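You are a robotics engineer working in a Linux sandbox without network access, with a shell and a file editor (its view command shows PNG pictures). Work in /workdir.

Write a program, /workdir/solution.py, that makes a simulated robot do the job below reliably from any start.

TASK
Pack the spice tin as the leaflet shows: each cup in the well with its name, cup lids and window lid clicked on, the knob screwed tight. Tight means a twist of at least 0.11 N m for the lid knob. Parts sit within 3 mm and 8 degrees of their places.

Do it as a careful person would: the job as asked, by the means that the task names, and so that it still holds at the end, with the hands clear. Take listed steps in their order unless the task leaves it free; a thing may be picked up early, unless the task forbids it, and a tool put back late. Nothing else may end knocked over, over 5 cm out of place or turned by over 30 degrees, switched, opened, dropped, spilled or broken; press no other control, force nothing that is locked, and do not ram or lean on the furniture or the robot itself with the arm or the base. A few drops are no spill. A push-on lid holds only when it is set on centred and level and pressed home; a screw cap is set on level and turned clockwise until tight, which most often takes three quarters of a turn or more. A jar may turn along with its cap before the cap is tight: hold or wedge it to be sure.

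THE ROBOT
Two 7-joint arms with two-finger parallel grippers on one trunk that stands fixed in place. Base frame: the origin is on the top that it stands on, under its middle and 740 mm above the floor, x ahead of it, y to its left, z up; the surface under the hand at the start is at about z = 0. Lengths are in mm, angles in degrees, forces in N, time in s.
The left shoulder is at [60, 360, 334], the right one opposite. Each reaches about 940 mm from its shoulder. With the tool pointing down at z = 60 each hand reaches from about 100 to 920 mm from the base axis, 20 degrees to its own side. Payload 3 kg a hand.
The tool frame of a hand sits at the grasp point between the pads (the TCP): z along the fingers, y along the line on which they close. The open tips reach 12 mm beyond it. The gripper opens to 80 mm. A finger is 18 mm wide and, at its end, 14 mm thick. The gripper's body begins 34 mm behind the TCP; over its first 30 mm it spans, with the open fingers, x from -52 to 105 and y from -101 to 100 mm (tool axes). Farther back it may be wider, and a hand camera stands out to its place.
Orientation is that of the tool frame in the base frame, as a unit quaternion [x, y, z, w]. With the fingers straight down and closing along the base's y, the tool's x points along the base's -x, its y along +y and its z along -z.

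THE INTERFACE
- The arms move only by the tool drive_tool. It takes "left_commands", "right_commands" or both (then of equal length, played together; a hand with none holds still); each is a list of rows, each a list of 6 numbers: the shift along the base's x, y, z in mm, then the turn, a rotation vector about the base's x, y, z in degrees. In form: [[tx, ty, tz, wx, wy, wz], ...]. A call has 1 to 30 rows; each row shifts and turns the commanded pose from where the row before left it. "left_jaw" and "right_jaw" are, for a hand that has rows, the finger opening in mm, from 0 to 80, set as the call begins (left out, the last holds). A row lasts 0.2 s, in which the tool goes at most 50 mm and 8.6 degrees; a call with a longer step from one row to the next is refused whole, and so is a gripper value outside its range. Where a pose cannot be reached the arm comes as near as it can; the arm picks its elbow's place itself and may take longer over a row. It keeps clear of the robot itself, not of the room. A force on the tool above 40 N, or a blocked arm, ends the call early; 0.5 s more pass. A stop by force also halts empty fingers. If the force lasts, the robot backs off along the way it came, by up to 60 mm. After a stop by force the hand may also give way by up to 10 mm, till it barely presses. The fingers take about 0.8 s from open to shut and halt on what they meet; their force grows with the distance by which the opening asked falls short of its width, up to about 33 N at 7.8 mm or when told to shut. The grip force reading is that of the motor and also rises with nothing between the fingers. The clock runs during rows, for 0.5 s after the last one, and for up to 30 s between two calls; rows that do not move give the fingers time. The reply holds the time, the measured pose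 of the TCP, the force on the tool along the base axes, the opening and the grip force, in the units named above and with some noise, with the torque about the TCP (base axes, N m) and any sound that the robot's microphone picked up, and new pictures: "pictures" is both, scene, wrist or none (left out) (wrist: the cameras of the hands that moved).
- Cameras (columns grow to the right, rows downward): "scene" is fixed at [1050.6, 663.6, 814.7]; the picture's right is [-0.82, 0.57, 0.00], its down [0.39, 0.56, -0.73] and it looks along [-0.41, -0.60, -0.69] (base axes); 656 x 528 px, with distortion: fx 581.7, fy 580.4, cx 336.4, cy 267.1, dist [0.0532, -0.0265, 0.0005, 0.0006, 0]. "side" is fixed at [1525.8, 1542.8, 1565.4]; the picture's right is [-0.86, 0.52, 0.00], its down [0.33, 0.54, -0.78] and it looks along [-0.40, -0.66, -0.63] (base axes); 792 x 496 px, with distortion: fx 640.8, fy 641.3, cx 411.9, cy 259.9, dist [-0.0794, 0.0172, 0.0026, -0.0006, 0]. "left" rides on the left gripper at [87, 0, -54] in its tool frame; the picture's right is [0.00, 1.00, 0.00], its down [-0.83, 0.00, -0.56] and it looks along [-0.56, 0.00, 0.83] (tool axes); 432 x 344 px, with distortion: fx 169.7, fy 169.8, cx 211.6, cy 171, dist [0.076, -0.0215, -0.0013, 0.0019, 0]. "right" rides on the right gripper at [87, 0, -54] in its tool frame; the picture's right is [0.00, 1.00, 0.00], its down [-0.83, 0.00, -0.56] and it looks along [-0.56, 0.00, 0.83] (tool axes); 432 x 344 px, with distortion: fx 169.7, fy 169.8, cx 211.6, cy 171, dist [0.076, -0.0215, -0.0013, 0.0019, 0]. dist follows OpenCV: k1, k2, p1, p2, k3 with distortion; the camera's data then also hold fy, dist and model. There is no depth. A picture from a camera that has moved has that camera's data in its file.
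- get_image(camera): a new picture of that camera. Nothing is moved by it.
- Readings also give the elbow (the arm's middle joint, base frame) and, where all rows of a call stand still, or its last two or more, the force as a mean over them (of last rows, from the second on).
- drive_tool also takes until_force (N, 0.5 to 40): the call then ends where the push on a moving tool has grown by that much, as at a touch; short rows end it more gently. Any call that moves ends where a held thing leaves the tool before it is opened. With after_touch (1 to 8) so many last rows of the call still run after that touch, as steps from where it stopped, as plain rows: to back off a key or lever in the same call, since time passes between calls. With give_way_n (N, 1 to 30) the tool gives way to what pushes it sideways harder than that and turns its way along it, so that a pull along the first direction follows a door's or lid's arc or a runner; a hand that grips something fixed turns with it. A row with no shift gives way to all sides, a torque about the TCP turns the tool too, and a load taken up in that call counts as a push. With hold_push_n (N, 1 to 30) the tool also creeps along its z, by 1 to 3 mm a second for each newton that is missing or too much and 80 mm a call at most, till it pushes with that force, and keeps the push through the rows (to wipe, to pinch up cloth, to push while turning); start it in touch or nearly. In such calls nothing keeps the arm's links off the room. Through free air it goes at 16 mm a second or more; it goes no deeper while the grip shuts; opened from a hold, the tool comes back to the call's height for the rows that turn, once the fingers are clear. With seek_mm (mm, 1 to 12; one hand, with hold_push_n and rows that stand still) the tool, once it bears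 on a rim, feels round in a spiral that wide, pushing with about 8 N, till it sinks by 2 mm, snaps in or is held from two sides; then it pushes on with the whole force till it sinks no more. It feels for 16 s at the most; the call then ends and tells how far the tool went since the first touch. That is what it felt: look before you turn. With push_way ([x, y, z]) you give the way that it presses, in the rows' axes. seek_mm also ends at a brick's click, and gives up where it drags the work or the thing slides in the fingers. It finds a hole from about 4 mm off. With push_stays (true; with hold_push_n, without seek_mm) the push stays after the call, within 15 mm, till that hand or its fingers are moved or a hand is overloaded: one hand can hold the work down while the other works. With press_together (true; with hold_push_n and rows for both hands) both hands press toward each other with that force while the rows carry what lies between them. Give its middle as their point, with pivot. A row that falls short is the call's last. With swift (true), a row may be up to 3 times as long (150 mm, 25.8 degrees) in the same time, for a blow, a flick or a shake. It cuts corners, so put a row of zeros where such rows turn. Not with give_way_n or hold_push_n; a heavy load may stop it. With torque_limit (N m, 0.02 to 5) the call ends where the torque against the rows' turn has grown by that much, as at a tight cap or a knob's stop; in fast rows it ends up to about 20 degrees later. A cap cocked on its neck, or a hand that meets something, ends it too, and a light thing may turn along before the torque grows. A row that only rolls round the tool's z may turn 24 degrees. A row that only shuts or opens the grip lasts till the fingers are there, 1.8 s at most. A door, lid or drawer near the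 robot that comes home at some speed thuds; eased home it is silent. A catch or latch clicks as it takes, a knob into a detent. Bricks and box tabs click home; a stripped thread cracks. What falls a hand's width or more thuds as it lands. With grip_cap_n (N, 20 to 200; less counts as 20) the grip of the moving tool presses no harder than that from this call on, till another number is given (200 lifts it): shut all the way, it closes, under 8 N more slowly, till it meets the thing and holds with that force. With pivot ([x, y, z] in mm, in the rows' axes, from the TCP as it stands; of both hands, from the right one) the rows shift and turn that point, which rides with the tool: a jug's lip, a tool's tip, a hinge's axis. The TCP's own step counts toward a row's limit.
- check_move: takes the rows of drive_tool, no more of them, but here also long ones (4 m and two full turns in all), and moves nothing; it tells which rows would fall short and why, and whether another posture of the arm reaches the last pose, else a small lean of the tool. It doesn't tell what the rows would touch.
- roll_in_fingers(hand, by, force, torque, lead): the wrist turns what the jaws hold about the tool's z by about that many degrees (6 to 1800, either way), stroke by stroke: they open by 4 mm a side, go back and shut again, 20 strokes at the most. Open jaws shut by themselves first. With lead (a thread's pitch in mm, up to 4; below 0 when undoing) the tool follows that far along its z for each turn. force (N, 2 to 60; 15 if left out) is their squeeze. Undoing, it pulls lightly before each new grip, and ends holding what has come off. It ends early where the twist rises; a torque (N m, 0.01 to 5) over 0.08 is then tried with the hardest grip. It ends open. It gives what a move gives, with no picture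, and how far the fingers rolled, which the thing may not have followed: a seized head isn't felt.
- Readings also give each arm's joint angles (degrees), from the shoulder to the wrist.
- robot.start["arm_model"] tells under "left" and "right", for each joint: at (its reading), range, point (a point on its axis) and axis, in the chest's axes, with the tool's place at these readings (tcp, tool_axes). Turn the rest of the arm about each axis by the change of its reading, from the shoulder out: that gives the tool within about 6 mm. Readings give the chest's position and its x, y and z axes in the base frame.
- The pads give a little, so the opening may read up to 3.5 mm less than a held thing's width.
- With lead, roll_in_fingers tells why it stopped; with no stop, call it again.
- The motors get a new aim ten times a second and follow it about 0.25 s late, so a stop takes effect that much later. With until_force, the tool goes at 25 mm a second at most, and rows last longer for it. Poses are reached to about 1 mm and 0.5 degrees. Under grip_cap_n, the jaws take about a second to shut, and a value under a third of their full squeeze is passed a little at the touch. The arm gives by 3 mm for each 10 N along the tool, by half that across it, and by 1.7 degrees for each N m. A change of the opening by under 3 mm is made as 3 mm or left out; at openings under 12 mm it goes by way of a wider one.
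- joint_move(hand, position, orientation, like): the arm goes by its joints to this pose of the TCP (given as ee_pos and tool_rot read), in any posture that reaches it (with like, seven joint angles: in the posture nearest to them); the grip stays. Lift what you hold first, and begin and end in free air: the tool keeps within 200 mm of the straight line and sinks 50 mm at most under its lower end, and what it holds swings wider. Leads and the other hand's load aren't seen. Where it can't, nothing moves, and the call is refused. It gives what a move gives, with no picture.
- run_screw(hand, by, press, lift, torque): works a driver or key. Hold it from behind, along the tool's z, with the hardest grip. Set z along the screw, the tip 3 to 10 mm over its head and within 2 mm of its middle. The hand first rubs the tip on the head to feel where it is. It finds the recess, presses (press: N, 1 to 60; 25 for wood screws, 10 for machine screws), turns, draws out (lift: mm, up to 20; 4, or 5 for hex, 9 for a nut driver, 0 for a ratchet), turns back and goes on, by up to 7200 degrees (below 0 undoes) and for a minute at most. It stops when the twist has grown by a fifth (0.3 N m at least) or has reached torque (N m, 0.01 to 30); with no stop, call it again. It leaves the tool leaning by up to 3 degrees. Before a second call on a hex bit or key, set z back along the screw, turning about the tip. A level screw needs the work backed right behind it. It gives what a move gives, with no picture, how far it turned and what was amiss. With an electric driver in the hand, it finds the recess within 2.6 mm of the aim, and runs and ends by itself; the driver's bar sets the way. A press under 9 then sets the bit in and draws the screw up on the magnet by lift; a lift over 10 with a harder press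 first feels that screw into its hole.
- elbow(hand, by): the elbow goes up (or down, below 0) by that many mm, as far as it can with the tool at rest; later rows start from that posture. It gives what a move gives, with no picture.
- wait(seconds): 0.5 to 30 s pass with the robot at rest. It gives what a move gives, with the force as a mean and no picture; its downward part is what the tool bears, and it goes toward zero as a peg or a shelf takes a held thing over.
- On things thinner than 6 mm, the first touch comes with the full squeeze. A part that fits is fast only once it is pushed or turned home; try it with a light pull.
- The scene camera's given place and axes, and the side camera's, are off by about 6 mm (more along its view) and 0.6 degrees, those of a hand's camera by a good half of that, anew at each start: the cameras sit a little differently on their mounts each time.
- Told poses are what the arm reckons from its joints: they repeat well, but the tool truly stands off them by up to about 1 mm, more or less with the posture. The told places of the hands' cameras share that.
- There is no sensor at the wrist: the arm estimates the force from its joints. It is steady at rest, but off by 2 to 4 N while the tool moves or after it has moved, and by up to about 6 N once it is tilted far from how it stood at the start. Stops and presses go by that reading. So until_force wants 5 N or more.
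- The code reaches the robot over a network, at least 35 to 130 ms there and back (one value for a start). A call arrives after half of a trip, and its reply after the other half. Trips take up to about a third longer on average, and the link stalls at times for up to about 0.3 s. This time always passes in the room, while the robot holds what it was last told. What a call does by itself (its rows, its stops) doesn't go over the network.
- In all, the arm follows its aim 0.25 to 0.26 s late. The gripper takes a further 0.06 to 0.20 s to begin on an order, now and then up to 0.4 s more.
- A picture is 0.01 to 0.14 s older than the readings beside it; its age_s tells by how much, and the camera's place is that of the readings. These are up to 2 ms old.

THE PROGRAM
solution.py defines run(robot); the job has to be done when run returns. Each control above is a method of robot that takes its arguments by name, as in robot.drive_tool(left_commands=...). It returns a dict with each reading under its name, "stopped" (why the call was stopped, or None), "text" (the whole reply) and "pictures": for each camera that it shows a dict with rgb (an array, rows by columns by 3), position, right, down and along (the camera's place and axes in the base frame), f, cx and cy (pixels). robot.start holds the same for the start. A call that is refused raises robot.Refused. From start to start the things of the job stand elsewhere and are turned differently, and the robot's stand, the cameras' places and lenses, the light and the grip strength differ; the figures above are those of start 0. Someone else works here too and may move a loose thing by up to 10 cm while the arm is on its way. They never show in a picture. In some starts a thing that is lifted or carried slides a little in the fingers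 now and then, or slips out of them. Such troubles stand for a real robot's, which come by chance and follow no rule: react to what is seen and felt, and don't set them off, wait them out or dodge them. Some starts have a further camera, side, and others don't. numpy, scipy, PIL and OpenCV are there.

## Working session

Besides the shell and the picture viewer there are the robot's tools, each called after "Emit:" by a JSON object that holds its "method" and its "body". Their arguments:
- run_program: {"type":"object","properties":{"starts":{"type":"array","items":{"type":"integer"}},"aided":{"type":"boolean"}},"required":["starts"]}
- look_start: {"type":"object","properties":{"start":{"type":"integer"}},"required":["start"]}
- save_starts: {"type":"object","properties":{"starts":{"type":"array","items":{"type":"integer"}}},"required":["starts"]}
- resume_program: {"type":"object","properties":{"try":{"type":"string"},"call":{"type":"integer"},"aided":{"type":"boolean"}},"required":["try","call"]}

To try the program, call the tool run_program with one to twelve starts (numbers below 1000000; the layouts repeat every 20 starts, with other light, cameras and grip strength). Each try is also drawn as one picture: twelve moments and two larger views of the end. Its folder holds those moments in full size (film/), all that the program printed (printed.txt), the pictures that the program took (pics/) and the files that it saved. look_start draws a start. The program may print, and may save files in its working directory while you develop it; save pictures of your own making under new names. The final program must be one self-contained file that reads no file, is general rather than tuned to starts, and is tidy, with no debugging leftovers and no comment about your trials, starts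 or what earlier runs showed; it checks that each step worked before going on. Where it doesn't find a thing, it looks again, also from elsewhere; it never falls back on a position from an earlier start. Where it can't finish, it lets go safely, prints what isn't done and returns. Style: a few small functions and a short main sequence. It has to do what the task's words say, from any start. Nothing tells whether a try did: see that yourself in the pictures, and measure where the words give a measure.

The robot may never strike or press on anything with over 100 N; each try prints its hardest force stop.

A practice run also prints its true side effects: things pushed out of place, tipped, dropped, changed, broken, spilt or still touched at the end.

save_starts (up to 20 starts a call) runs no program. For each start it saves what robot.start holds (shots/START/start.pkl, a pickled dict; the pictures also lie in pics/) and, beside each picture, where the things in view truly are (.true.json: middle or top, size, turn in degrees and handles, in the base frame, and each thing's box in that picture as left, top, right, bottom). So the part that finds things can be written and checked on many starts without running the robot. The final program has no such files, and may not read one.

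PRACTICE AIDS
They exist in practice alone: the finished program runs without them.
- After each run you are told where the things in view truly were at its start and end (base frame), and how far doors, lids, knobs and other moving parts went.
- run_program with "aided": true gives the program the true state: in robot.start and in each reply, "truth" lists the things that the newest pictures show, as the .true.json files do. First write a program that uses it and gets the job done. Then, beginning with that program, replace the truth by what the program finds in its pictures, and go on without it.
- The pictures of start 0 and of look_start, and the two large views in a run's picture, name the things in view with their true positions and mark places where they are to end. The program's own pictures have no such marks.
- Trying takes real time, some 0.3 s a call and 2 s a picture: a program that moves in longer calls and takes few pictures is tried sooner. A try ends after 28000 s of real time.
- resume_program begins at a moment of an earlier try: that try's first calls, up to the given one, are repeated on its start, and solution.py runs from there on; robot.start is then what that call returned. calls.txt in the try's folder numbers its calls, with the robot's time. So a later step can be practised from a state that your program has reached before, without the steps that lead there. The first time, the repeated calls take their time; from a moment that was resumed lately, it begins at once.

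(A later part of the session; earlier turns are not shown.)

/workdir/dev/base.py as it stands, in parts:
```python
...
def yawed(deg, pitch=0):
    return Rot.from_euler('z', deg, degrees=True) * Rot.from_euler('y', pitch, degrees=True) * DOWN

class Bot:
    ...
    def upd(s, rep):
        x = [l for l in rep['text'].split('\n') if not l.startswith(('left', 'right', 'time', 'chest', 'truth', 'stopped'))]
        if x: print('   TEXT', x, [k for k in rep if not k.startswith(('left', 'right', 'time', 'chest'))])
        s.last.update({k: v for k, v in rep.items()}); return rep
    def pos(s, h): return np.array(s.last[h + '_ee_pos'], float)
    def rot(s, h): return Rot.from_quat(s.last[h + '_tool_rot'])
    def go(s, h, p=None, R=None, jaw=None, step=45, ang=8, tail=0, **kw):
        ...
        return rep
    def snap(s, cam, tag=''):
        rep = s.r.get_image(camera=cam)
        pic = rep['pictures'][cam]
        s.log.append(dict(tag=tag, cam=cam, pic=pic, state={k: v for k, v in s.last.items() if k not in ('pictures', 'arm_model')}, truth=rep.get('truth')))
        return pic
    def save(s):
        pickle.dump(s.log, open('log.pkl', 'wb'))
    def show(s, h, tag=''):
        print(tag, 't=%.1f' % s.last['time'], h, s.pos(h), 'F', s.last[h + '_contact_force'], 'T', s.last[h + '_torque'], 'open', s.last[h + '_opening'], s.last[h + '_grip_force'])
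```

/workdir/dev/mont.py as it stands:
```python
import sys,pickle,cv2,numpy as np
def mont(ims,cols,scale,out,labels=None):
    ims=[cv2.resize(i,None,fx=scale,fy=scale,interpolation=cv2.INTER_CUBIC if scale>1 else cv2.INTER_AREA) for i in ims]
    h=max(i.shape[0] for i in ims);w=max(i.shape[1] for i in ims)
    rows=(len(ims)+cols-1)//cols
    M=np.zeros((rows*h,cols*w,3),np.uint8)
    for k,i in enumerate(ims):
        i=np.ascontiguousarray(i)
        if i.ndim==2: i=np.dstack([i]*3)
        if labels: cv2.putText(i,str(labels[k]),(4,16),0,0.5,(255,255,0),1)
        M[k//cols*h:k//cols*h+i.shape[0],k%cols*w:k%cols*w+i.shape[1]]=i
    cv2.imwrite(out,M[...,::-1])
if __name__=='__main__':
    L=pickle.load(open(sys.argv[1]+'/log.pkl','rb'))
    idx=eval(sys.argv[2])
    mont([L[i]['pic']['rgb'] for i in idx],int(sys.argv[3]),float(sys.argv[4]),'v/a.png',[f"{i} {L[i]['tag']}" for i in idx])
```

Emit:
{"method": "resume_program", "body": {"try": "004_start0", "call": 67}}

```text
start 0: the program ran to its end; ended at 192 s after 88 calls; force stops 0; side effects: none; picture: runs/006_start0/film.png
truly, at the start (base frame, mm): spice tin middle [520.0, -90.0, 41.0], turned 90.0 degrees; turmeric cup middle [734.0, -350.0, 18.0], turned -11.0 degrees; chilli cup middle [659.0, -517.0, 18.0], turned -80.0 degrees; mint cup middle [723.0, -271.0, 18.0], turned 160.0 degrees; cumin cup middle [687.0, -93.0, 18.0], turned -142.0 degrees; salt cup middle [695.0, -171.0, 18.0], turned 90.0 degrees; mustard cup middle [726.0, -429.0, 18.0], turned 89.0 degrees; rock salt cup middle [463.0, -597.0, 18.0], turned -69.0 degrees; inner lid middle [499.0, -338.0, 10.0], turned 90.0 degrees; spice scoop middle [644.0, -217.0, 7.0], turned 90.0 degrees; spice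 scoop middle [647.0, 48.0, 7.0], turned 91.0 degrees; cup lid middle [708.0, -3.0, 10.0], turned 90.0 degrees; cup lid middle [712.0, 71.0, 10.0], turned 93.0 degrees; cup lid middle [742.0, 171.0, 10.0], turned -64.0 degrees; cup lid middle [685.0, 285.0, 10.0], turned 27.0 degrees; cup lid middle [580.0, 462.0, 10.0], turned -179.0 degrees
truly, at the end (base frame, mm): spice tin middle [521.0, -90.0, 41.0], turned 90.0 degrees; turmeric cup middle [521.0, -90.0, 22.0], turned -102.0 degrees; chilli cup middle [659.0, -517.0, 18.0], turned -80.0 degrees; mint cup middle [723.0, -271.0, 18.0], turned 160.0 degrees; cumin cup middle [687.0, -93.0, 18.0], turned -142.0 degrees; salt cup middle [521.0, -157.0, 22.0], turned 90.0 degrees; mustard cup middle [578.0, -122.0, 22.0], turned -33.0 degrees; rock salt cup middle [463.0, -597.0, 18.0], turned -69.0 degrees; inner lid middle [499.0, -338.0, 10.0], turned 90.0 degrees; spice scoop middle [644.0, -217.0, 7.0], turned 90.0 degrees; spice scoop middle [647.0, 48.0, 7.0], turned 91.0 degrees; cup lid middle [578.0, -122.0, 44.0], turned 60.0 degrees; cup lid middle [521.0, -90.0, 44.0], turned 94.0 degrees; cup lid middle [742.0, 171.0, 10.0], turned -64.0 degrees; cup lid middle [685.0, 285.0, 10.0], turned 27.0 degrees; cup lid middle [580.0, 462.0, 10.0], turned -179.0 degrees
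5
  cmd 48.0 z [521.7 -89.1  56.3] [-0.7, -0.9, 15.6] 12.5
  cmd 47.0 z [521.8 -89.3  56.3] [-1.7, 0.9, 18.1] 12.5
   TEXT ['heard: snap'] ['stopped', 'text', 'heard', 'pictures']
  cmd 46.0 z [521.5 -89.1  55.1] [-3.3, -1.9, 19.7] 12.5
  cmd 45.0 z [521.6 -89.1  55.1] [-4.8, -1.2, 21.9] 12.5
  cmd 44.0 z [521.6 -89.   55.1] [-5.6, -1.6, 24.2] 12.5
  cmd 43.0 z [521.7 -88.9  55. ] [-6.6, -2.1, 26.6] 12.5
  cmd 42.0 z [521.7 -88.9  54.9] [-7.4, -2.6, 28.9] 12.5
  cmd 41.0 z [521.7 -88.9  54.9] [-6.8, -1.2, 30.6] 12.5
 t=149.7 right [520.4 -90.2  56.5] F [-0.2, 1.0, -1.2] T [-0.04, -0.04, -0.03] open 12.5 33.0
lid grip t=160.2 right [708.8  -2.6  24.5] F [-0.1, 0.3, 1.1] T [0.04, -0.06, 0.05] open 12.5 33.4
lid up t=162.3 right [708.2  -2.8 146.5] F [-0.1, 1.0, -0.5] T [-0.15, -0.09, -0.17] open 12.5 33.2
  cmd 66.0 z [ 578.9 -122.8   66.9] [0.9, 0.9, 0.5] 12.5
  cmd 65.0 z [ 579.1 -122.6   65.8] [0.4, 0.2, -0.1] 12.5
  cmd 64.0 z [ 579.1 -122.7   64.8] [0.8, -0.4, 0.4] 12.5
  cmd 63.0 z [ 579.2 -122.6   63.6] [0.8, 0.4, 1.1] 12.5
  cmd 62.0 z [ 579.2 -122.6   63.6] [0.9, 0.5, 1.0] 12.5
  cmd 61.0 z [ 579.3 -122.5   62.3] [0.6, 0.7, 2.0] 12.5
  cmd 60.0 z [ 579.1 -122.7   61.1] [0.6, 1.0, 0.1] 12.5
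  cmd 59.0 z [ 578.9 -122.7   60.1] [0.7, 1.0, 0.2] 12.5
  cmd 58.0 z [ 579.  -122.6   59.6] [0.4, 0.8, 1.4] 12.5
  cmd 57.0 z [ 579.1 -122.6   59.6] [-0.1, 0.7, 3.2] 12.5
  cmd 56.0 z [ 579.3 -122.6   59.2] [-0.9, 0.3, 5.4] 12.5
  cmd 55.0 z [ 579.5 -122.5   59.1] [-1.7, 0.0, 7.7] 12.5
  cmd 54.0 z [ 579.5 -122.2   59.1] [-1.1, -1.1, 9.5] 12.5
  cmd 53.0 z [ 579.5 -122.3   59. ] [-0.2, 0.0, 11.2] 12.5
  cmd 52.0 z [ 580.1 -122.3   59. ] [-1.4, -0.5, 13.6] 12.5
   TEXT ['heard: snap'] ['stopped', 'text', 'heard', 'pictures']
  cmd 51.0 z [ 579.6 -122.2   58. ] [-1.3, -1.7, 13.7] 12.5
  cmd 50.0 z [ 579.6 -122.2   57.8] [-3.5, -0.3, 16.0] 12.5
  cmd 49.0 z [ 579.6 -122.    57.4] [-2.3, -1.1, 16.9] 12.5
  cmd 48.0 z [ 579.9 -122.4   56.6] [-3.4, -0.2, 16.8] 12.5
  cmd 47.0 z [ 579.8 -122.2   55.7] [-1.8, 0.0, 17.0] 12.5
  cmd 46.0 z [ 580.  -122.3   55.1] [-2.4, -0.1, 17.3] 12.5
  cmd 45.0 z [ 580.  -122.2   55.1] [-3.5, -0.5, 20.2] 12.5
  cmd 44.0 z [ 580.1 -122.1   55.1] [-4.4, -1.0, 22.6] 12.5
  cmd 43.0 z [ 580.2 -122.    55.1] [-5.5, -1.4, 24.9] 12.5
  cmd 42.0 z [ 580.3 -121.9   55. ] [-6.5, -1.9, 27.0] 12.5
  cmd 41.0 z [ 580.4 -121.8   55. ] [-7.5, -2.5, 29.3] 12.5
 t=188.9 right [ 578.7 -122.    56.4] F [0.6, 1.2, -1.9] T [-0.13, 0.1, -0.03] open 12.5 33.0
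```

```bash
cd /workdir; head -24 runs/006_start0/printed.txt | cut -c1-120;  python3 dev/mont.py runs/006_start0 "[1,2,4,5,6,10,11,13]" 4 1
```

```text
lid grip t=120.3 right [711.6  71.9  24.2] F [0.4, 0.1, 0.5] T [-0.04, -0.07, 0.02] open 12.5 33.7
lid up t=122.5 right [711.5  71.6 145.7] F [0.4, 1.5, -1.2] T [-0.23, -0.03, -0.12] open 12.5 33.1
  cmd 66.0 z [520.2 -89.5  67.2] [0.2, 1.1, 1.0] 12.5
  cmd 65.0 z [520.5 -89.6  66.3] [-0.3, 0.9, 0.8] 12.5
  cmd 64.0 z [520.7 -89.6  65.1] [-0.7, 1.2, 0.8] 12.5
  cmd 63.0 z [520.6 -89.5  64. ] [0.8, 1.1, 0.4] 12.5
  cmd 62.0 z [520.5 -89.5  62.7] [-0.5, 1.1, 1.1] 12.5
  cmd 61.0 z [520.5 -89.5  62. ] [-0.6, 0.7, 1.7] 12.5
  cmd 60.0 z [520.5 -89.6  60.9] [-0.8, 0.2, 0.9] 12.5
  cmd 59.0 z [520.5 -89.5  59.9] [0.3, 0.0, 1.8] 12.5
  cmd 58.0 z [520.7 -89.3  59.5] [0.2, 0.2, 3.0] 12.5
  cmd 57.0 z [520.7 -89.3  59.4] [-0.1, 0.2, 3.9] 12.5
  cmd 56.0 z [520.6 -89.6  59.4] [0.4, 1.1, 5.8] 12.5
  cmd 55.0 z [521.  -89.3  59.1] [-1.5, 0.0, 8.0] 12.5
  cmd 54.0 z [521.1 -89.4  59.1] [-1.6, 0.8, 10.0] 12.5
  cmd 53.0 z [521.2 -89.4  59. ] [-2.2, 0.5, 12.3] 12.5
  cmd 52.0 z [521.5 -89.3  58.9] [-3.1, 0.2, 14.6] 12.5
  cmd 51.0 z [521.6 -89.1  58.2] [-2.9, -0.2, 15.9] 12.5
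  cmd 50.0 z [521.5 -88.9  58. ] [-1.6, -1.1, 16.1] 12.5
  cmd 49.0 z [521.8 -89.2  56.6] [-1.7, -0.1, 15.4] 12.5
  cmd 48.0 z [521.7 -89.1  56.3] [-0.7, -0.9, 15.6] 12.5
  cmd 47.0 z [521.8 -89.3  56.3] [-1.7, 0.9, 18.1] 12.5
   TEXT ['heard: snap'] ['stopped', 'text', 'heard', 'pictures']
  cmd 46.0 z [521.5 -89.1  55.1] [-3.3, -1.9, 19.7] 12.5
```

View /workdir/v/a.png

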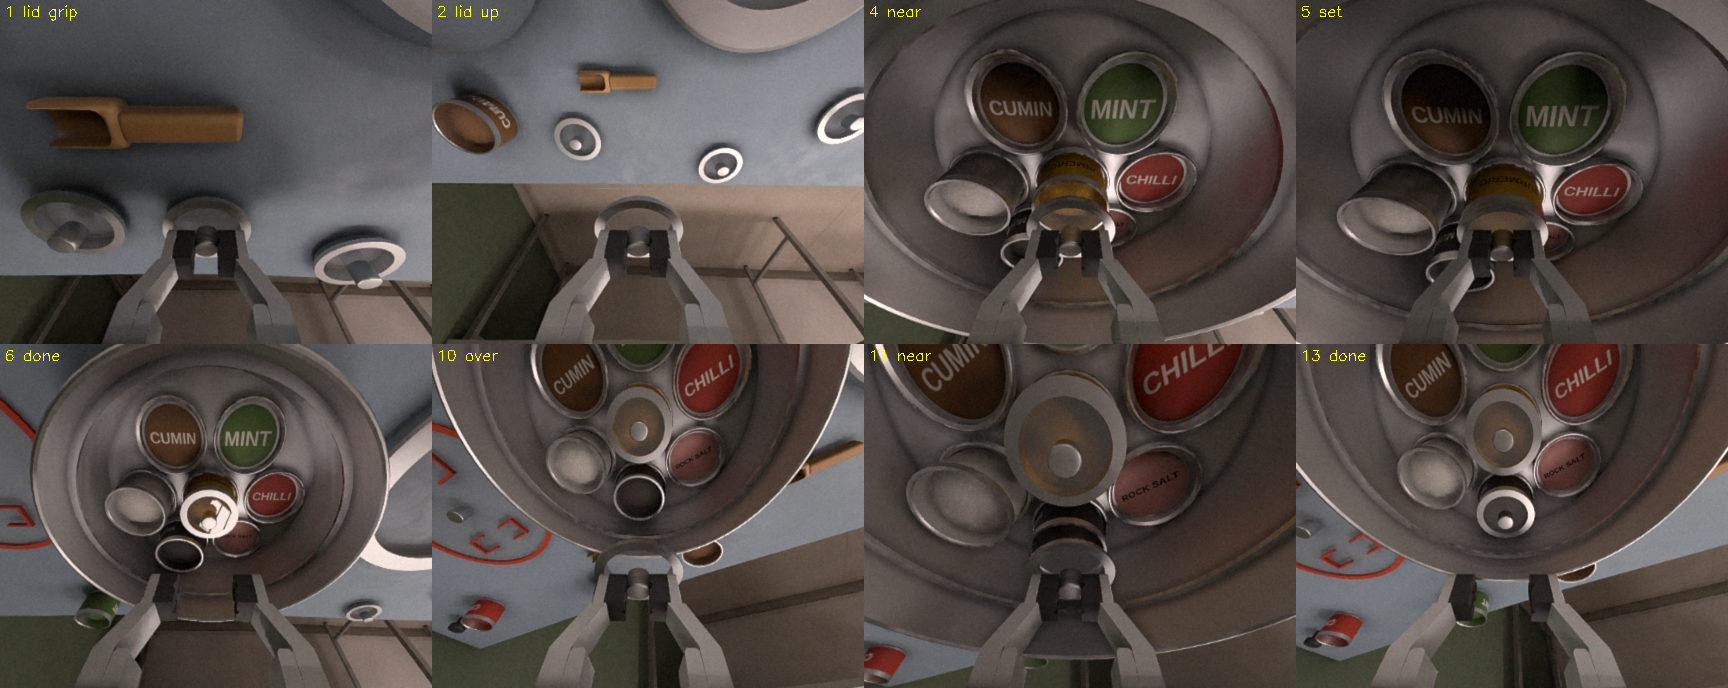

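```bash
cd /workdir; python3 - <<'EOF'
s=open('dev/base.py').read()
s=s.replace("""    def snap(s,""","""    def fine(s, h, p, R):
        s.go(h, p, R, tail=1)
        for _ in range(2):
            s.cmd[h] = (s.pos(h), s.rot(h))
            if np.abs(s.pos(h) - p).max() < 0.4: break
            s.go(h, p, R, tail=1)
        s.cmd[h] = (np.array(p, float), R)
    def snap(s,""")
open('dev/base.py','w').write(s)
EOF
cat dev/base.py > solution.py; cat >> solution.py <<'EOF'

def pick(b, h, xy, z, yaw, tag, jaw=40):
    b.go(h, [*b.pos(h)[:2], 150]); b.go(h, [*xy, 150], yawed(yaw), jaw=jaw)
    b.fine(h, [*xy, z + 25], yawed(yaw)); b.snap(h, tag)
    b.go(h, [*xy, z], step=10, tail=1)
    b.go(h, jaw=0, tail=5, grip_cap_n=200); b.show(h, tag + ' grip'); b.snap(h, tag + ' grip')
    b.go(h, [*xy, 150], step=25, tail=2); b.show(h, tag + ' up'); b.snap(h, tag + ' up')

def creep(b, h, xy, z0, z1, tag, fmax=30, dz=2.):
    for z in np.arange(z0, z1, -dz):
        r = b.go(h, [*xy, z], tail=0); print('  cmd', z, 'z', b.pos(h), b.last[h + '_contact_force'], b.last[h + '_opening'])
        if b.last[h + '_contact_force'][2] > fmax or r['stopped'] or r.get('heard'): break
    b.go(h, [*xy, b.pos(h)[2]]); b.show(h, tag); b.snap(h, tag + ' set')

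def put(b, h, xy, z0, z1, yaw, tag, fmax, jaw=40):
    b.go(h, [*xy, 150], yawed(yaw), step=35); b.snap(h, tag + ' over')
    b.fine(h, [*xy, z0], yawed(yaw)); b.snap(h, tag + ' near')
    creep(b, h, xy, z0, z1, tag, fmax)
    if jaw:
        b.go(h, jaw=jaw, tail=3); b.go(h, [*xy, 150]); b.snap(h, tag + ' done')

def run(robot):
    b = Bot(robot)
    h = 'right'
    pick(b, h, [499.6, -337.4], 18.5, 0, 'inner')
    b.go(h, [521, -90, 150], step=35); b.fine(h, [521, -90, 106], yawed(0)); b.snap(h, 'inner above'); b.go(h, [521, -90, 86], step=4, until_force=6); b.show(h)
    creep(b, h, [521, -90], 84, 66, 'inner', 5); b.go(h, jaw=40, tail=3); b.go(h, [521, -90, 150]); b.snap(h, 'inner done')
    pick(b, h, [646.9, 52.5], 14.5, 91, 'scoop', jaw=30)
    put(b, h, [567, -85.5], 88, 70, 90, 'scoop', 4, jaw=22)
    pick(b, h, [514.6, 165.1], 29, 0, 'window')
    put(b, h, [521, -90], 118, 75, 0, 'window', 32)
    pick(b, h, [664.2, -613.8], 22, 0, 'knob', jaw=50)
    put(b, h, [521, -90], 142, 110, 0, 'knob', 5, jaw=None)
    b.save()
EOF
tail -1 runs/006_start0/calls.txt
```

```text
155 192.3 s get_image
```

Emit:
{"method": "resume_program", "body": {"try": "006_start0", "call": 155}}

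```text
start 0: the program ran to its end; ended at 318 s after 128 calls; force stops 1, the hardest at 58 N; side effects: st knob is still touched; picture: runs/007_start0/film.png
truly, at the start (base frame, mm): spice tin middle [520.0, -90.0, 41.0], turned 90.0 degrees; turmeric cup middle [734.0, -350.0, 18.0], turned -11.0 degrees; chilli cup middle [659.0, -517.0, 18.0], turned -80.0 degrees; mint cup middle [723.0, -271.0, 18.0], turned 160.0 degrees; cumin cup middle [687.0, -93.0, 18.0], turned -142.0 degrees; salt cup middle [695.0, -171.0, 18.0], turned 90.0 degrees; mustard cup middle [726.0, -429.0, 18.0], turned 89.0 degrees; rock salt cup middle [463.0, -597.0, 18.0], turned -69.0 degrees; inner lid middle [499.0, -338.0, 10.0], turned 90.0 degrees; spice scoop middle [644.0, -217.0, 7.0], turned 90.0 degrees; spice scoop middle [647.0, 48.0, 7.0], turned 91.0 degrees; cup lid middle [708.0, -3.0, 10.0], turned 90.0 degrees; cup lid middle [712.0, 71.0, 10.0], turned 93.0 degrees; cup lid middle [742.0, 171.0, 10.0], turned -64.0 degrees; cup lid middle [685.0, 285.0, 10.0], turned 27.0 degrees; cup lid middle [580.0, 462.0, 10.0], turned -179.0 degrees
truly, at the end (base frame, mm): spice tin middle [521.0, -90.0, 41.0], turned 90.0 degrees; turmeric cup middle [521.0, -90.0, 22.0], turned -102.0 degrees; chilli cup middle [659.0, -517.0, 18.0], turned -80.0 degrees; mint cup middle [723.0, -271.0, 18.0], turned 160.0 degrees; cumin cup middle [687.0, -93.0, 18.0], turned -142.0 degrees; salt cup middle [521.0, -157.0, 22.0], turned 90.0 degrees; mustard cup middle [579.0, -121.0, 22.0], turned -32.0 degrees; rock salt cup middle [463.0, -597.0, 18.0], turned -69.0 degrees; inner lid middle [521.0, -90.0, 68.0], turned 89.0 degrees; spice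 scoop middle [644.0, -217.0, 7.0], turned 90.0 degrees; spice scoop middle [567.0, -90.0, 71.0], turned 91.0 degrees; cup lid middle [579.0, -121.0, 44.0], turned 56.0 degrees; cup lid middle [521.0, -90.0, 44.0], turned 94.0 degrees; cup lid middle [742.0, 171.0, 10.0], turned -64.0 degrees; cup lid middle [685.0, 285.0, 10.0], turned 27.0 degrees; cup lid middle [580.0, 462.0, 10.0], turned -179.0 degrees
1, -0.9] 28.5
   TEXT ['stops so far: 1, the hardest at 58 N'] ['stopped', 'text', 'stops so far', 'pictures']
  cmd 140.0 z [521.1 -90.1 139.8] [-0.9, 1.0, 0.2] 28.5
   TEXT ['stops so far: 1, the hardest at 58 N'] ['stopped', 'text', 'stops so far', 'pictures']
  cmd 138.0 z [521.3 -90.1 138.2] [-0.3, 1.2, 0.8] 28.5
   TEXT ['stops so far: 1, the hardest at 58 N'] ['stopped', 'text', 'stops so far', 'pictures']
  cmd 136.0 z [521.4 -90.1 135.9] [0.1, 0.0, 0.0] 28.5
   TEXT ['stops so far: 1, the hardest at 58 N'] ['stopped', 'text', 'stops so far', 'pictures']
  cmd 134.0 z [521.5 -90.  133.9] [-0.7, 0.9, 1.0] 28.5
   TEXT ['stops so far: 1, the hardest at 58 N'] ['stopped', 'text', 'stops so far', 'pictures']
  cmd 132.0 z [521.3 -90.1 132.6] [-0.8, 1.1, 1.0] 28.5
   TEXT ['stops so far: 1, the hardest at 58 N'] ['stopped', 'text', 'stops so far', 'pictures']
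  cmd 130.0 z [521.5 -90.1 130.1] [-1.2, 0.7, 0.3] 28.5
   TEXT ['stops so far: 1, the hardest at 58 N'] ['stopped', 'text', 'stops so far', 'pictures']
  cmd 128.0 z [521.4 -90.  128.3] [0.0, 0.6, 0.6] 28.5
   TEXT ['stops so far: 1, the hardest at 58 N'] ['stopped', 'text', 'stops so far', 'pictures']
  cmd 126.0 z [521.4 -90.  126.3] [0.3, 0.6, 0.6] 28.5
   TEXT ['stops so far: 1, the hardest at 58 N'] ['stopped', 'text', 'stops so far', 'pictures']
  cmd 124.0 z [521.3 -90.  124.1] [-0.3, 0.5, 0.7] 28.5
   TEXT ['stops so far: 1, the hardest at 58 N'] ['stopped', 'text', 'stops so far', 'pictures']
  cmd 122.0 z [521.6 -90.1 122. ] [-0.5, 1.0, 0.4] 28.5
   TEXT ['stops so far: 1, the hardest at 58 N'] ['stopped', 'text', 'stops so far', 'pictures']
  cmd 120.0 z [521.3 -90.1 119.8] [-0.1, -0.3, -0.1] 28.5
   TEXT ['stops so far: 1, the hardest at 58 N'] ['stopped', 'text', 'stops so far', 'pictures']
  cmd 118.0 z [521.2 -90.3 117.7] [-0.1, 1.0, -0.4] 28.5
   TEXT ['stops so far: 1, the hardest at 58 N'] ['stopped', 'text', 'stops so far', 'pictures']
  cmd 116.0 z [521.3 -90.2 115.7] [-0.4, 0.7, 0.7] 28.5
   TEXT ['stops so far: 1, the hardest at 58 N'] ['stopped', 'text', 'stops so far', 'pictures']
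  cmd 114.0 z [521.5 -90.2 114.1] [0.5, 0.7, 0.2] 28.5
   TEXT ['stops so far: 1, the hardest at 58 N'] ['stopped', 'text', 'stops so far', 'pictures']
  cmd 112.0 z [521.6 -90.3 112.1] [-0.3, 0.1, 0.6] 28.5
   TEXT ['stops so far: 1, the hardest at 58 N'] ['stopped', 'text', 'stops so far', 'pictures']
knob t=317.4 right [521.6 -90.3 112.2] F [-0.3, 0.1, 0.6] T [-0.04, -0.04, 0.0] open 28.5 32.8
```

```bash
cd /workdir; head -42 runs/007_start0/printed.txt | cut -c1-140;  python3 dev/mont.py runs/007_start0 "[2,3,5,8,10,11,12,15,17,19,22,25]" 4 1; tail -1 runs/007_start0/calls.txt
```

```text
   TEXT ['stops so far: 1, the hardest at 58 N'] ['stopped', 'text', 'stops so far', 'pictures']
   TEXT ['stops so far: 1, the hardest at 58 N'] ['stopped', 'text', 'stops so far', 'pictures']
   TEXT ['stops so far: 1, the hardest at 58 N'] ['stopped', 'text', 'stops so far', 'pictures']
   TEXT ['stops so far: 1, the hardest at 58 N'] ['stopped', 'text', 'stops so far', 'pictures']
   TEXT ['stops so far: 1, the hardest at 58 N'] ['stopped', 'text', 'stops so far', 'pictures']
   TEXT ['stops so far: 1, the hardest at 58 N'] ['stopped', 'text', 'stops so far', 'pictures']
   TEXT ['stops so far: 1, the hardest at 58 N'] ['stopped', 'text', 'stops so far', 'pictures']
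inner grip t=202.4 right [ 499.7 -338.2   19.1] F [0.6, 0.5, -0.1] T [-0.06, 0.15, -0.09] open 16.8 32.8
   TEXT ['stops so far: 1, the hardest at 58 N'] ['stopped', 'text', 'stops so far', 'pictures']
inner up t=204.8 right [ 499.7 -338.   150.5] F [-0.7, 1.0, -2.8] T [-0.09, -0.15, -0.03] open 16.8 32.9
   TEXT ['stops so far: 1, the hardest at 58 N'] ['stopped', 'text', 'stops so far', 'pictures']
   TEXT ['stops so far: 1, the hardest at 58 N'] ['stopped', 'text', 'stops so far', 'pictures']
   TEXT ['stops so far: 1, the hardest at 58 N'] ['stopped', 'text', 'stops so far', 'pictures']
   TEXT ['stops so far: 1, the hardest at 58 N'] ['stopped', 'text', 'stops so far', 'pictures']
   TEXT ['stops so far: 1, the hardest at 58 N'] ['stopped', 'text', 'stops so far', 'pictures']
 t=212.1 right [521.  -89.6  86. ] F [-0.6, 0.4, -0.9] T [-0.01, -0.09, 0.07] open 16.8 32.6
   TEXT ['stops so far: 1, the hardest at 58 N'] ['stopped', 'text', 'stops so far', 'pictures']
  cmd 84.0 z [520.9 -89.7  84.4] [0.1, 0.3, -0.6] 16.8
   TEXT ['stops so far: 1, the hardest at 58 N'] ['stopped', 'text', 'stops so far', 'pictures']
  cmd 82.0 z [521.  -89.7  82.1] [0.0, 1.0, -0.2] 16.8
   TEXT ['stops so far: 1, the hardest at 58 N'] ['stopped', 'text', 'stops so far', 'pictures']
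  cmd 80.0 z [520.8 -89.8  80.4] [0.5, 0.6, 0.0] 16.8
   TEXT ['stops so far: 1, the hardest at 58 N'] ['stopped', 'text', 'stops so far', 'pictures']
  cmd 78.0 z [520.8 -89.8  78.3] [-0.8, 0.4, -0.6] 16.8
   TEXT ['stops so far: 1, the hardest at 58 N'] ['stopped', 'text', 'stops so far', 'pictures']
  cmd 76.0 z [521.1 -89.6  77.2] [-0.5, -0.3, 2.7] 16.8
   TEXT ['stops so far: 1, the hardest at 58 N'] ['stopped', 'text', 'stops so far', 'pictures']
  cmd 74.0 z [521.2 -89.5  77.2] [-1.3, -0.6, 6.0] 16.8
   TEXT ['stops so far: 1, the hardest at 58 N'] ['stopped', 'text', 'stops so far', 'pictures']
inner t=217.8 right [520.8 -89.7  77.3] F [-0.1, 0.2, -0.7] T [0.0, -0.07, -0.03] open 16.8 33.2
   TEXT ['stops so far: 1, the hardest at 58 N'] ['stopped', 'text', 'stops so far', 'pictures']
   TEXT ['stops so far: 1, the hardest at 58 N'] ['stopped', 'text', 'stops so far', 'pictures']
   TEXT ['stops so far: 1, the hardest at 58 N'] ['stopped', 'text', 'stops so far', 'pictures']
   TEXT ['stops so far: 1, the hardest at 58 N'] ['stopped', 'text', 'stops so far', 'pictures']
   TEXT ['stops so far: 1, the hardest at 58 N'] ['stopped', 'text', 'stops so far', 'pictures']
   TEXT ['stops so far: 1, the hardest at 58 N'] ['stopped', 'text', 'stops so far', 'pictures']
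   TEXT ['stops so far: 1, the hardest at 58 N'] ['stopped', 'text', 'stops so far', 'pictures']
scoop grip t=229.8 right [647.3  52.5  14.7] F [-0.3, 0.6, 0.8] T [-0.1, -0.05, 0.04] open 10.9 33.0
   TEXT ['stops so far: 1, the hardest at 58 N'] ['stopped', 'text', 'stops so far', 'pictures']
scoop up t=232.2 right [646.8  52.  150.4] F [0.1, 1.1, -1.0] T [-0.16, -0.05, -0.05] open 10.9 33.0
   TEXT ['stops so far: 1, the hardest at 58 N'] ['stopped', 'text', 'stops so far', 'pictures']
   TEXT ['stops so far: 1, the hardest at 58 N'] ['stopped', 'text', 'stops so far', 'pictures']
283 317.5 s get_image
```

View /workdir/v/a.png

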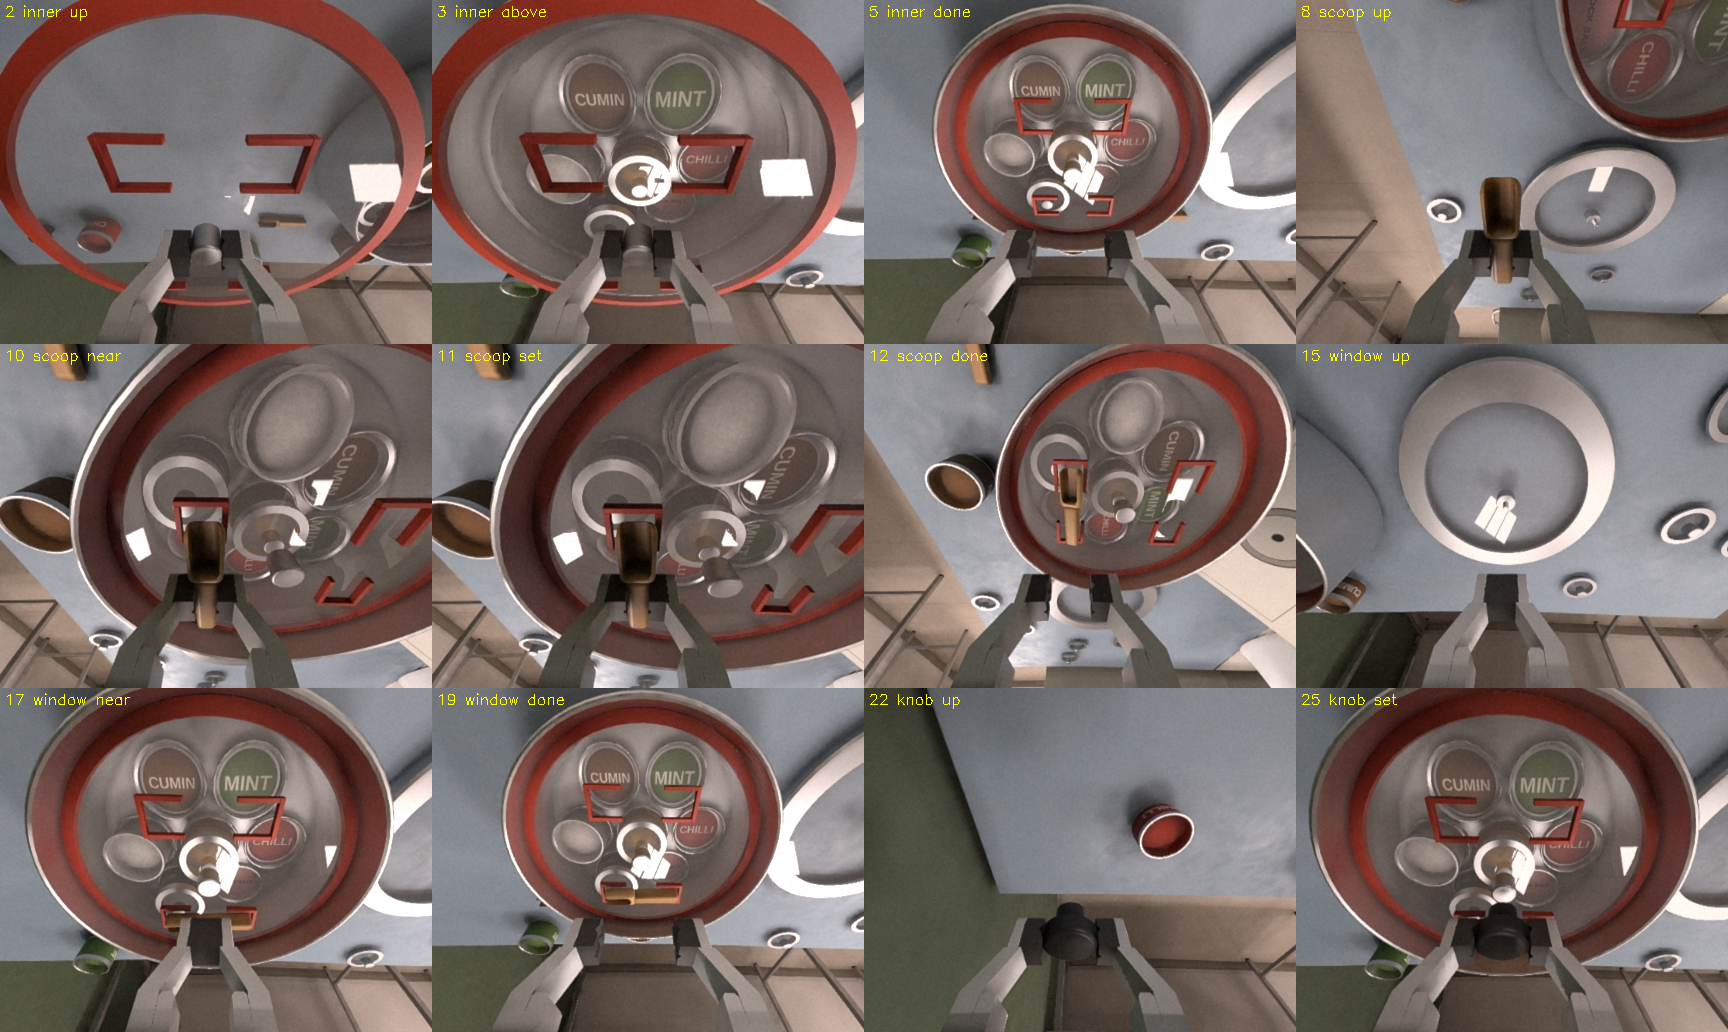

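```bash
cd /workdir; grep -v "TEXT \['stops so far: 1, the hardest at 58 N'\]" runs/007_start0/printed.txt | cut -c1-160 | sed -n 10,36p; head -3 runs/007_start0/printed.txt; grep -n "stops so far" runs/006_start0/printed.txt | head -2; sed -n 154,160p runs/007_start0/calls.txt; python3 dev/mont.py runs/007_start0 "[13,14]" 2 1.5; cat runs/007_start0/calls.txt | awk '{print $3,$4,$5,$6,$7}' | sort | uniq -c
```

```text
inner t=217.8 right [520.8 -89.7  77.3] F [-0.1, 0.2, -0.7] T [0.0, -0.07, -0.03] open 16.8 33.2
scoop grip t=229.8 right [647.3  52.5  14.7] F [-0.3, 0.6, 0.8] T [-0.1, -0.05, 0.04] open 10.9 33.0
scoop up t=232.2 right [646.8  52.  150.4] F [0.1, 1.1, -1.0] T [-0.16, -0.05, -0.05] open 10.9 33.0
  cmd 88.0 z [566.9 -85.9  88.4] [-0.6, 1.3, -1.0] 10.9
  cmd 86.0 z [566.8 -85.8  85.9] [0.3, 1.3, 0.2] 10.9
  cmd 84.0 z [566.7 -85.9  83.7] [0.9, 1.0, 0.5] 10.9
  cmd 82.0 z [566.8 -85.8  82. ] [0.9, 1.0, 1.4] 10.9
  cmd 80.0 z [566.9 -85.8  81.7] [-0.5, 0.9, 5.2] 10.9
scoop t=244.0 right [566.9 -85.8  81.9] F [0.4, 1.2, 2.1] T [-0.27, 0.03, 0.04] open 10.9 33.3
window grip t=257.7 right [514.2 165.3  29.3] F [0.2, 0.3, 1.0] T [-0.16, -0.03, 0.0] open 19.1 32.0
stopped stopped in row 5 (right hand): the held thing left the tool; the commanded pose is now the measured one
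window up t=259.3 right [514.2 165.2 129.1] F [0.4, 1.6, -0.4] T [-0.15, 0.03, -0.03] open 0.0 24.9
  cmd 118.0 z [521.1 -90.1 118. ] [-0.9, 1.1, 0.5] 0.0
  cmd 116.0 z [521.3 -90.2 116.1] [0.5, 0.3, 0.6] 0.0
  cmd 114.0 z [521.4 -90.2 113.6] [0.0, 0.1, 0.1] 0.0
  cmd 112.0 z [521.1 -90.2 111.6] [0.7, -0.3, 1.0] 0.0
  cmd 110.0 z [521.3 -90.2 110. ] [0.2, -0.2, 1.3] 0.0
  cmd 108.0 z [521.4 -90.  107.9] [-0.1, 1.6, 1.9] 0.0
  cmd 106.0 z [521.4 -90.  105.9] [-0.3, 1.2, 1.6] 0.0
  cmd 104.0 z [520.7 -90.7 103.2] [0.8, 0.4, 0.3] 0.0
  cmd 102.0 z [521.4 -90.1 102. ] [0.0, 0.3, 0.3] 0.0
  cmd 100.0 z [521.5 -90.4  99.8] [-0.1, 0.9, -0.3] 0.0
  cmd 98.0 z [521.4 -90.4  98. ] [0.5, 1.1, 0.4] 0.0
  cmd 96.0 z [521.5 -90.   95.8] [-0.1, 1.0, 0.2] 0.0
  cmd 94.0 z [521.6 -90.2  93.5] [0.2, 0.5, -0.1] 0.0
  cmd 92.0 z [521.4 -90.2  91.2] [0.1, 0.4, 0.4] 0.0
  cmd 90.0 z [521.4 -90.1  89.8] [-0.1, 0.6, 0.9] 0.0
   TEXT ['stops so far: 1, the hardest at 58 N'] ['stopped', 'text', 'stops so far', 'pictures']
   TEXT ['stops so far: 1, the hardest at 58 N'] ['stopped', 'text', 'stops so far', 'pictures']
   TEXT ['stops so far: 1, the hardest at 58 N'] ['stopped', 'text', 'stops so far', 'pictures']
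154 191.8 s drive_tool
155 192.1 s get_image
156 193.1 s drive_tool
157 195.2 s drive_tool
158 196.6 s drive_tool
159 197.7 s drive_tool
160 198.7 s drive_tool
    226 s drive_tool   
     57 s get_image   
```

View /workdir/v/a.png

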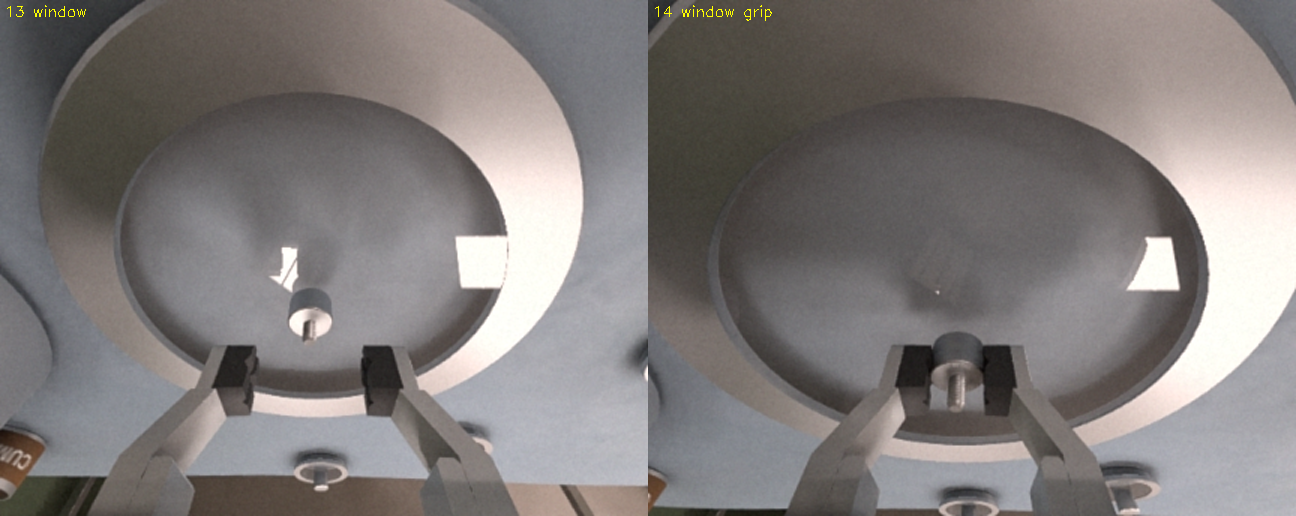

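```bash
cd /workdir; sed -i "s/'truth', 'stopped'))\]/'truth', 'stopped', 'stops so'))]/" dev/base.py; grep -n " 24[5-9]\.\| 25[0-9]\." runs/007_start0/calls.txt | tr '\n' ';'; cat dev/base.py > solution.py; cat >> solution.py <<'EOF'

def creep(b, h, xy, z0, z1, tag, fmax=30, dz=2.):
    for z in np.arange(z0, z1, -dz):
        r = b.go(h, [*xy, z], tail=0); print('  cmd', z, 'z', b.pos(h), b.last[h + '_contact_force'], b.last[h + '_opening'])
        if b.last[h + '_contact_force'][2] > fmax or r['stopped'] or r.get('heard'): break
    b.go(h, [*xy, b.pos(h)[2]]); b.show(h, tag); b.snap(h, tag + ' set')

def run(robot):
    b = Bot(robot)
    h = 'right'
    b.go(h, [567, -90, 110], yawed(0), jaw=80); b.snap(h, 'scoop'); print([t for t in b.log[-1]['truth'] if t['name'] in ('spice scoop', 'inner lid')])
    b.go(h, [654, -90, 110], yawed(0)); b.snap(h, 'scoop')
    b.go(h, [567, -90, 150]); xy = [514.6, 165.1]
    b.go(h, [*xy, 150], yawed(0), jaw=40)
    b.fine(h, [*xy, 50], yawed(0)); b.go(h, [*xy, 29], step=10, tail=1)
    b.go(h, jaw=0, tail=5, grip_cap_n=200); b.show(h, 'grip')
    for z in (35, 45, 60, 80, 100, 125, 150):
        b.go(h, [*xy, z], step=10, tail=3); b.show(h, 'up'); b.snap(h, 'up')
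    xy = [521, -90]
    b.go(h, [*xy, 150], yawed(0), step=30); b.snap(h, 'over')
    b.fine(h, [*xy, 116], yawed(0)); b.snap(h, 'near')
    creep(b, h, xy, 114, 75, 'window', 33)
    b.go(h, jaw=45, tail=3); b.go(h, [*xy, 170]); b.snap(h, 'done')
    b.go(h, [*xy, 135]); b.snap(h, 'done'); b.go(h, [606, -90, 135]); b.snap(h, 'done')
    b.save()
EOF
```

```text
206:206 245.7 s drive_tool;207:207 246.7 s drive_tool;208:208 246.8 s get_image;209:209 247.7 s drive_tool;210:210 250.7 s drive_tool;211:211 252.1 s drive_tool;212:212 253.1 s drive_tool;213:213 254.1 s drive_tool;214:214 254.2 s get_image;215:215 255.7 s drive_tool;216:216 257.7 s drive_tool;217:217 257.8 s get_image;218:218 259.3 s drive_tool;219:219 259.4 s get_image;
```

Emit:
{"method": "resume_program", "body": {"try": "007_start0", "call": 208, "aided": true}}

```text
start 0: the program ran to its end; ended at 294 s after 51 calls; force stops 0; side effects: none; picture: runs/008_start0/film.png
truly, at the start (base frame, mm): spice tin middle [520.0, -90.0, 41.0], turned 90.0 degrees; turmeric cup middle [734.0, -350.0, 18.0], turned -11.0 degrees; chilli cup middle [659.0, -517.0, 18.0], turned -80.0 degrees; mint cup middle [723.0, -271.0, 18.0], turned 160.0 degrees; cumin cup middle [687.0, -93.0, 18.0], turned -142.0 degrees; salt cup middle [695.0, -171.0, 18.0], turned 90.0 degrees; mustard cup middle [726.0, -429.0, 18.0], turned 89.0 degrees; rock salt cup middle [463.0, -597.0, 18.0], turned -69.0 degrees; inner lid middle [499.0, -338.0, 10.0], turned 90.0 degrees; spice scoop middle [644.0, -217.0, 7.0], turned 90.0 degrees; spice scoop middle [647.0, 48.0, 7.0], turned 91.0 degrees; cup lid middle [708.0, -3.0, 10.0], turned 90.0 degrees; cup lid middle [712.0, 71.0, 10.0], turned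 93.0 degrees; cup lid middle [742.0, 171.0, 10.0], turned -64.0 degrees; cup lid middle [685.0, 285.0, 10.0], turned 27.0 degrees; cup lid middle [580.0, 462.0, 10.0], turned -179.0 degrees
truly, at the end (base frame, mm): spice tin middle [521.0, -90.0, 41.0], turned 90.0 degrees; turmeric cup middle [521.0, -90.0, 22.0], turned -102.0 degrees; chilli cup middle [659.0, -517.0, 18.0], turned -80.0 degrees; mint cup middle [723.0, -271.0, 18.0], turned 160.0 degrees; cumin cup middle [687.0, -93.0, 18.0], turned -142.0 degrees; salt cup middle [521.0, -157.0, 22.0], turned 90.0 degrees; mustard cup middle [579.0, -121.0, 22.0], turned -32.0 degrees; rock salt cup middle [463.0, -597.0, 18.0], turned -69.0 degrees; inner lid middle [521.0, -90.0, 68.0], turned 89.0 degrees; spice scoop middle [644.0, -217.0, 7.0], turned 90.0 degrees; spice scoop middle [567.0, -90.0, 71.0], turned 91.0 degrees; cup lid middle [579.0, -121.0, 44.0], turned 56.0 degrees; cup lid middle [521.0, -90.0, 44.0], turned 94.0 degrees; cup lid middle [742.0, 171.0, 10.0], turned -64.0 degrees; cup lid middle [685.0, 285.0, 10.0], turned 27.0 degrees; cup lid middle [580.0, 462.0, 10.0], turned -179.0 degrees
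[{'name': 'inner lid', 'centre': [521.0, -90.0, 68.0], 'size': [206.0, 206.0, 19.0], 'yaw': 89.0, 'tilt': 0, 'foot_top_z': [58.0, 77.0]}, {'name': 'spice scoop', 'centre': [644.0, -217.0, 7.0], 'size': [76.0, 18.0, 13.0], 'yaw': 90.0, 'tilt': 0, 'foot_top_z': [0.0, 13.0]}, {'name': 'spice scoop', 'centre': [567.0, -90.0, 71.0], 'size': [76.0, 18.0, 13.0], 'yaw': 91.0, 'tilt': 16, 'foot_top_z': [61.0, 80.0]}]
grip t=261.4 right [514.6 165.2  29.2] F [0.2, 1.1, 1.4] T [-0.15, 0.0, -0.03] open 19.1 33.0
up t=262.9 right [514.6 165.6  34.4] F [-0.2, 0.2, -3.0] T [-0.04, -0.12, -0.15] open 19.1 32.8
up t=264.4 right [514.  165.   45.2] F [0.7, 1.2, -4.3] T [-0.26, 0.05, -0.09] open 19.1 33.0
up t=266.1 right [514.  165.   59.7] F [0.1, 0.0, -4.6] T [0.01, -0.01, -0.1] open 19.1 33.1
up t=267.9 right [513.9 165.2  80.1] F [0.0, 1.2, -3.7] T [-0.13, -0.07, -0.07] open 19.1 33.2
up t=269.6 right [514.  165.4 100.2] F [0.4, 0.7, -3.9] T [-0.21, -0.09, -0.08] open 19.1 32.6
up t=271.5 right [514.3 165.  124.5] F [0.3, 0.8, -5.5] T [-0.14, -0.01, -0.12] open 19.1 33.0
up t=273.5 right [514.4 164.9 149.8] F [0.5, 0.5, -4.5] T [-0.22, 0.03, -0.18] open 19.1 32.8
  cmd 114.0 z [520.6 -89.4 113.6] [1.1, 0.2, -1.7] 19.1
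  cmd 112.0 z [520.5 -89.7 111.6] [0.9, 0.4, -2.4] 19.1
  cmd 110.0 z [520.6 -89.6 109.8] [0.3, 0.4, -1.8] 19.1
  cmd 108.0 z [520.5 -89.7 107.4] [-0.1, 0.7, -2.2] 19.1
  cmd 106.0 z [520.4 -90.1 105. ] [0.4, 1.5, -2.0] 19.1
  cmd 104.0 z [520.4 -90.  103.1] [-0.7, 1.4, -2.7] 19.1
  cmd 102.0 z [520.7 -89.6 102.2] [-0.4, 1.0, -0.9] 19.1
  cmd 100.0 z [520.9 -89.5 102. ] [-1.5, 0.5, 4.5] 19.1
  cmd 98.0 z [521.  -89.3 102. ] [-3.7, -0.4, 9.1] 19.1
  cmd 96.0 z [521.2 -89.1 101.9] [-5.7, -1.8, 13.8] 19.1
   TEXT ['heard: snap'] ['stopped', 'text', 'heard', 'stops so far', 'truth', 'pictures']
  cmd 94.0 z [520.6 -89.7 101. ] [-6.4, -2.6, 17.2] 19.1
window t=289.3 right [520.7 -89.7 101. ] F [0.2, 0.9, 1.4] T [-0.07, 0.04, 0.11] open 19.1 33.3
```

```bash
cd /workdir; head -12 runs/008_start0/printed.txt | cut -c1-700;  python3 dev/mont.py runs/008_start0 "[0,1,8,10,11,12,13,14]" 4 1; tail -1 runs/008_start0/calls.txt
```

```text
[{'name': 'inner lid', 'centre': [521.0, -90.0, 68.0], 'size': [206.0, 206.0, 19.0], 'yaw': 89.0, 'tilt': 0, 'foot_top_z': [58.0, 77.0]}, {'name': 'spice scoop', 'centre': [644.0, -217.0, 7.0], 'size': [76.0, 18.0, 13.0], 'yaw': 90.0, 'tilt': 0, 'foot_top_z': [0.0, 13.0]}, {'name': 'spice scoop', 'centre': [567.0, -90.0, 71.0], 'size': [76.0, 18.0, 13.0], 'yaw': 91.0, 'tilt': 16, 'foot_top_z': [61.0, 80.0]}]
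grip t=261.4 right [514.6 165.2  29.2] F [0.2, 1.1, 1.4] T [-0.15, 0.0, -0.03] open 19.1 33.0
up t=262.9 right [514.6 165.6  34.4] F [-0.2, 0.2, -3.0] T [-0.04, -0.12, -0.15] open 19.1 32.8
up t=264.4 right [514.  165.   45.2] F [0.7, 1.2, -4.3] T [-0.26, 0.05, -0.09] open 19.1 33.0
up t=266.1 right [514.  165.   59.7] F [0.1, 0.0, -4.6] T [0.01, -0.01, -0.1] open 19.1 33.1
up t=267.9 right [513.9 165.2  80.1] F [0.0, 1.2, -3.7] T [-0.13, -0.07, -0.07] open 19.1 33.2
up t=269.6 right [514.  165.4 100.2] F [0.4, 0.7, -3.9] T [-0.21, -0.09, -0.08] open 19.1 32.6
up t=271.5 right [514.3 165.  124.5] F [0.3, 0.8, -5.5] T [-0.14, -0.01, -0.12] open 19.1 33.0
up t=273.5 right [514.4 164.9 149.8] F [0.5, 0.5, -4.5] T [-0.22, 0.03, -0.18] open 19.1 32.8
  cmd 114.0 z [520.6 -89.4 113.6] [1.1, 0.2, -1.7] 19.1
  cmd 112.0 z [520.5 -89.7 111.6] [0.9, 0.4, -2.4] 19.1
  cmd 110.0 z [520.6 -89.6 109.8] [0.3, 0.4, -1.8] 19.1
259 294.4 s get_image
```

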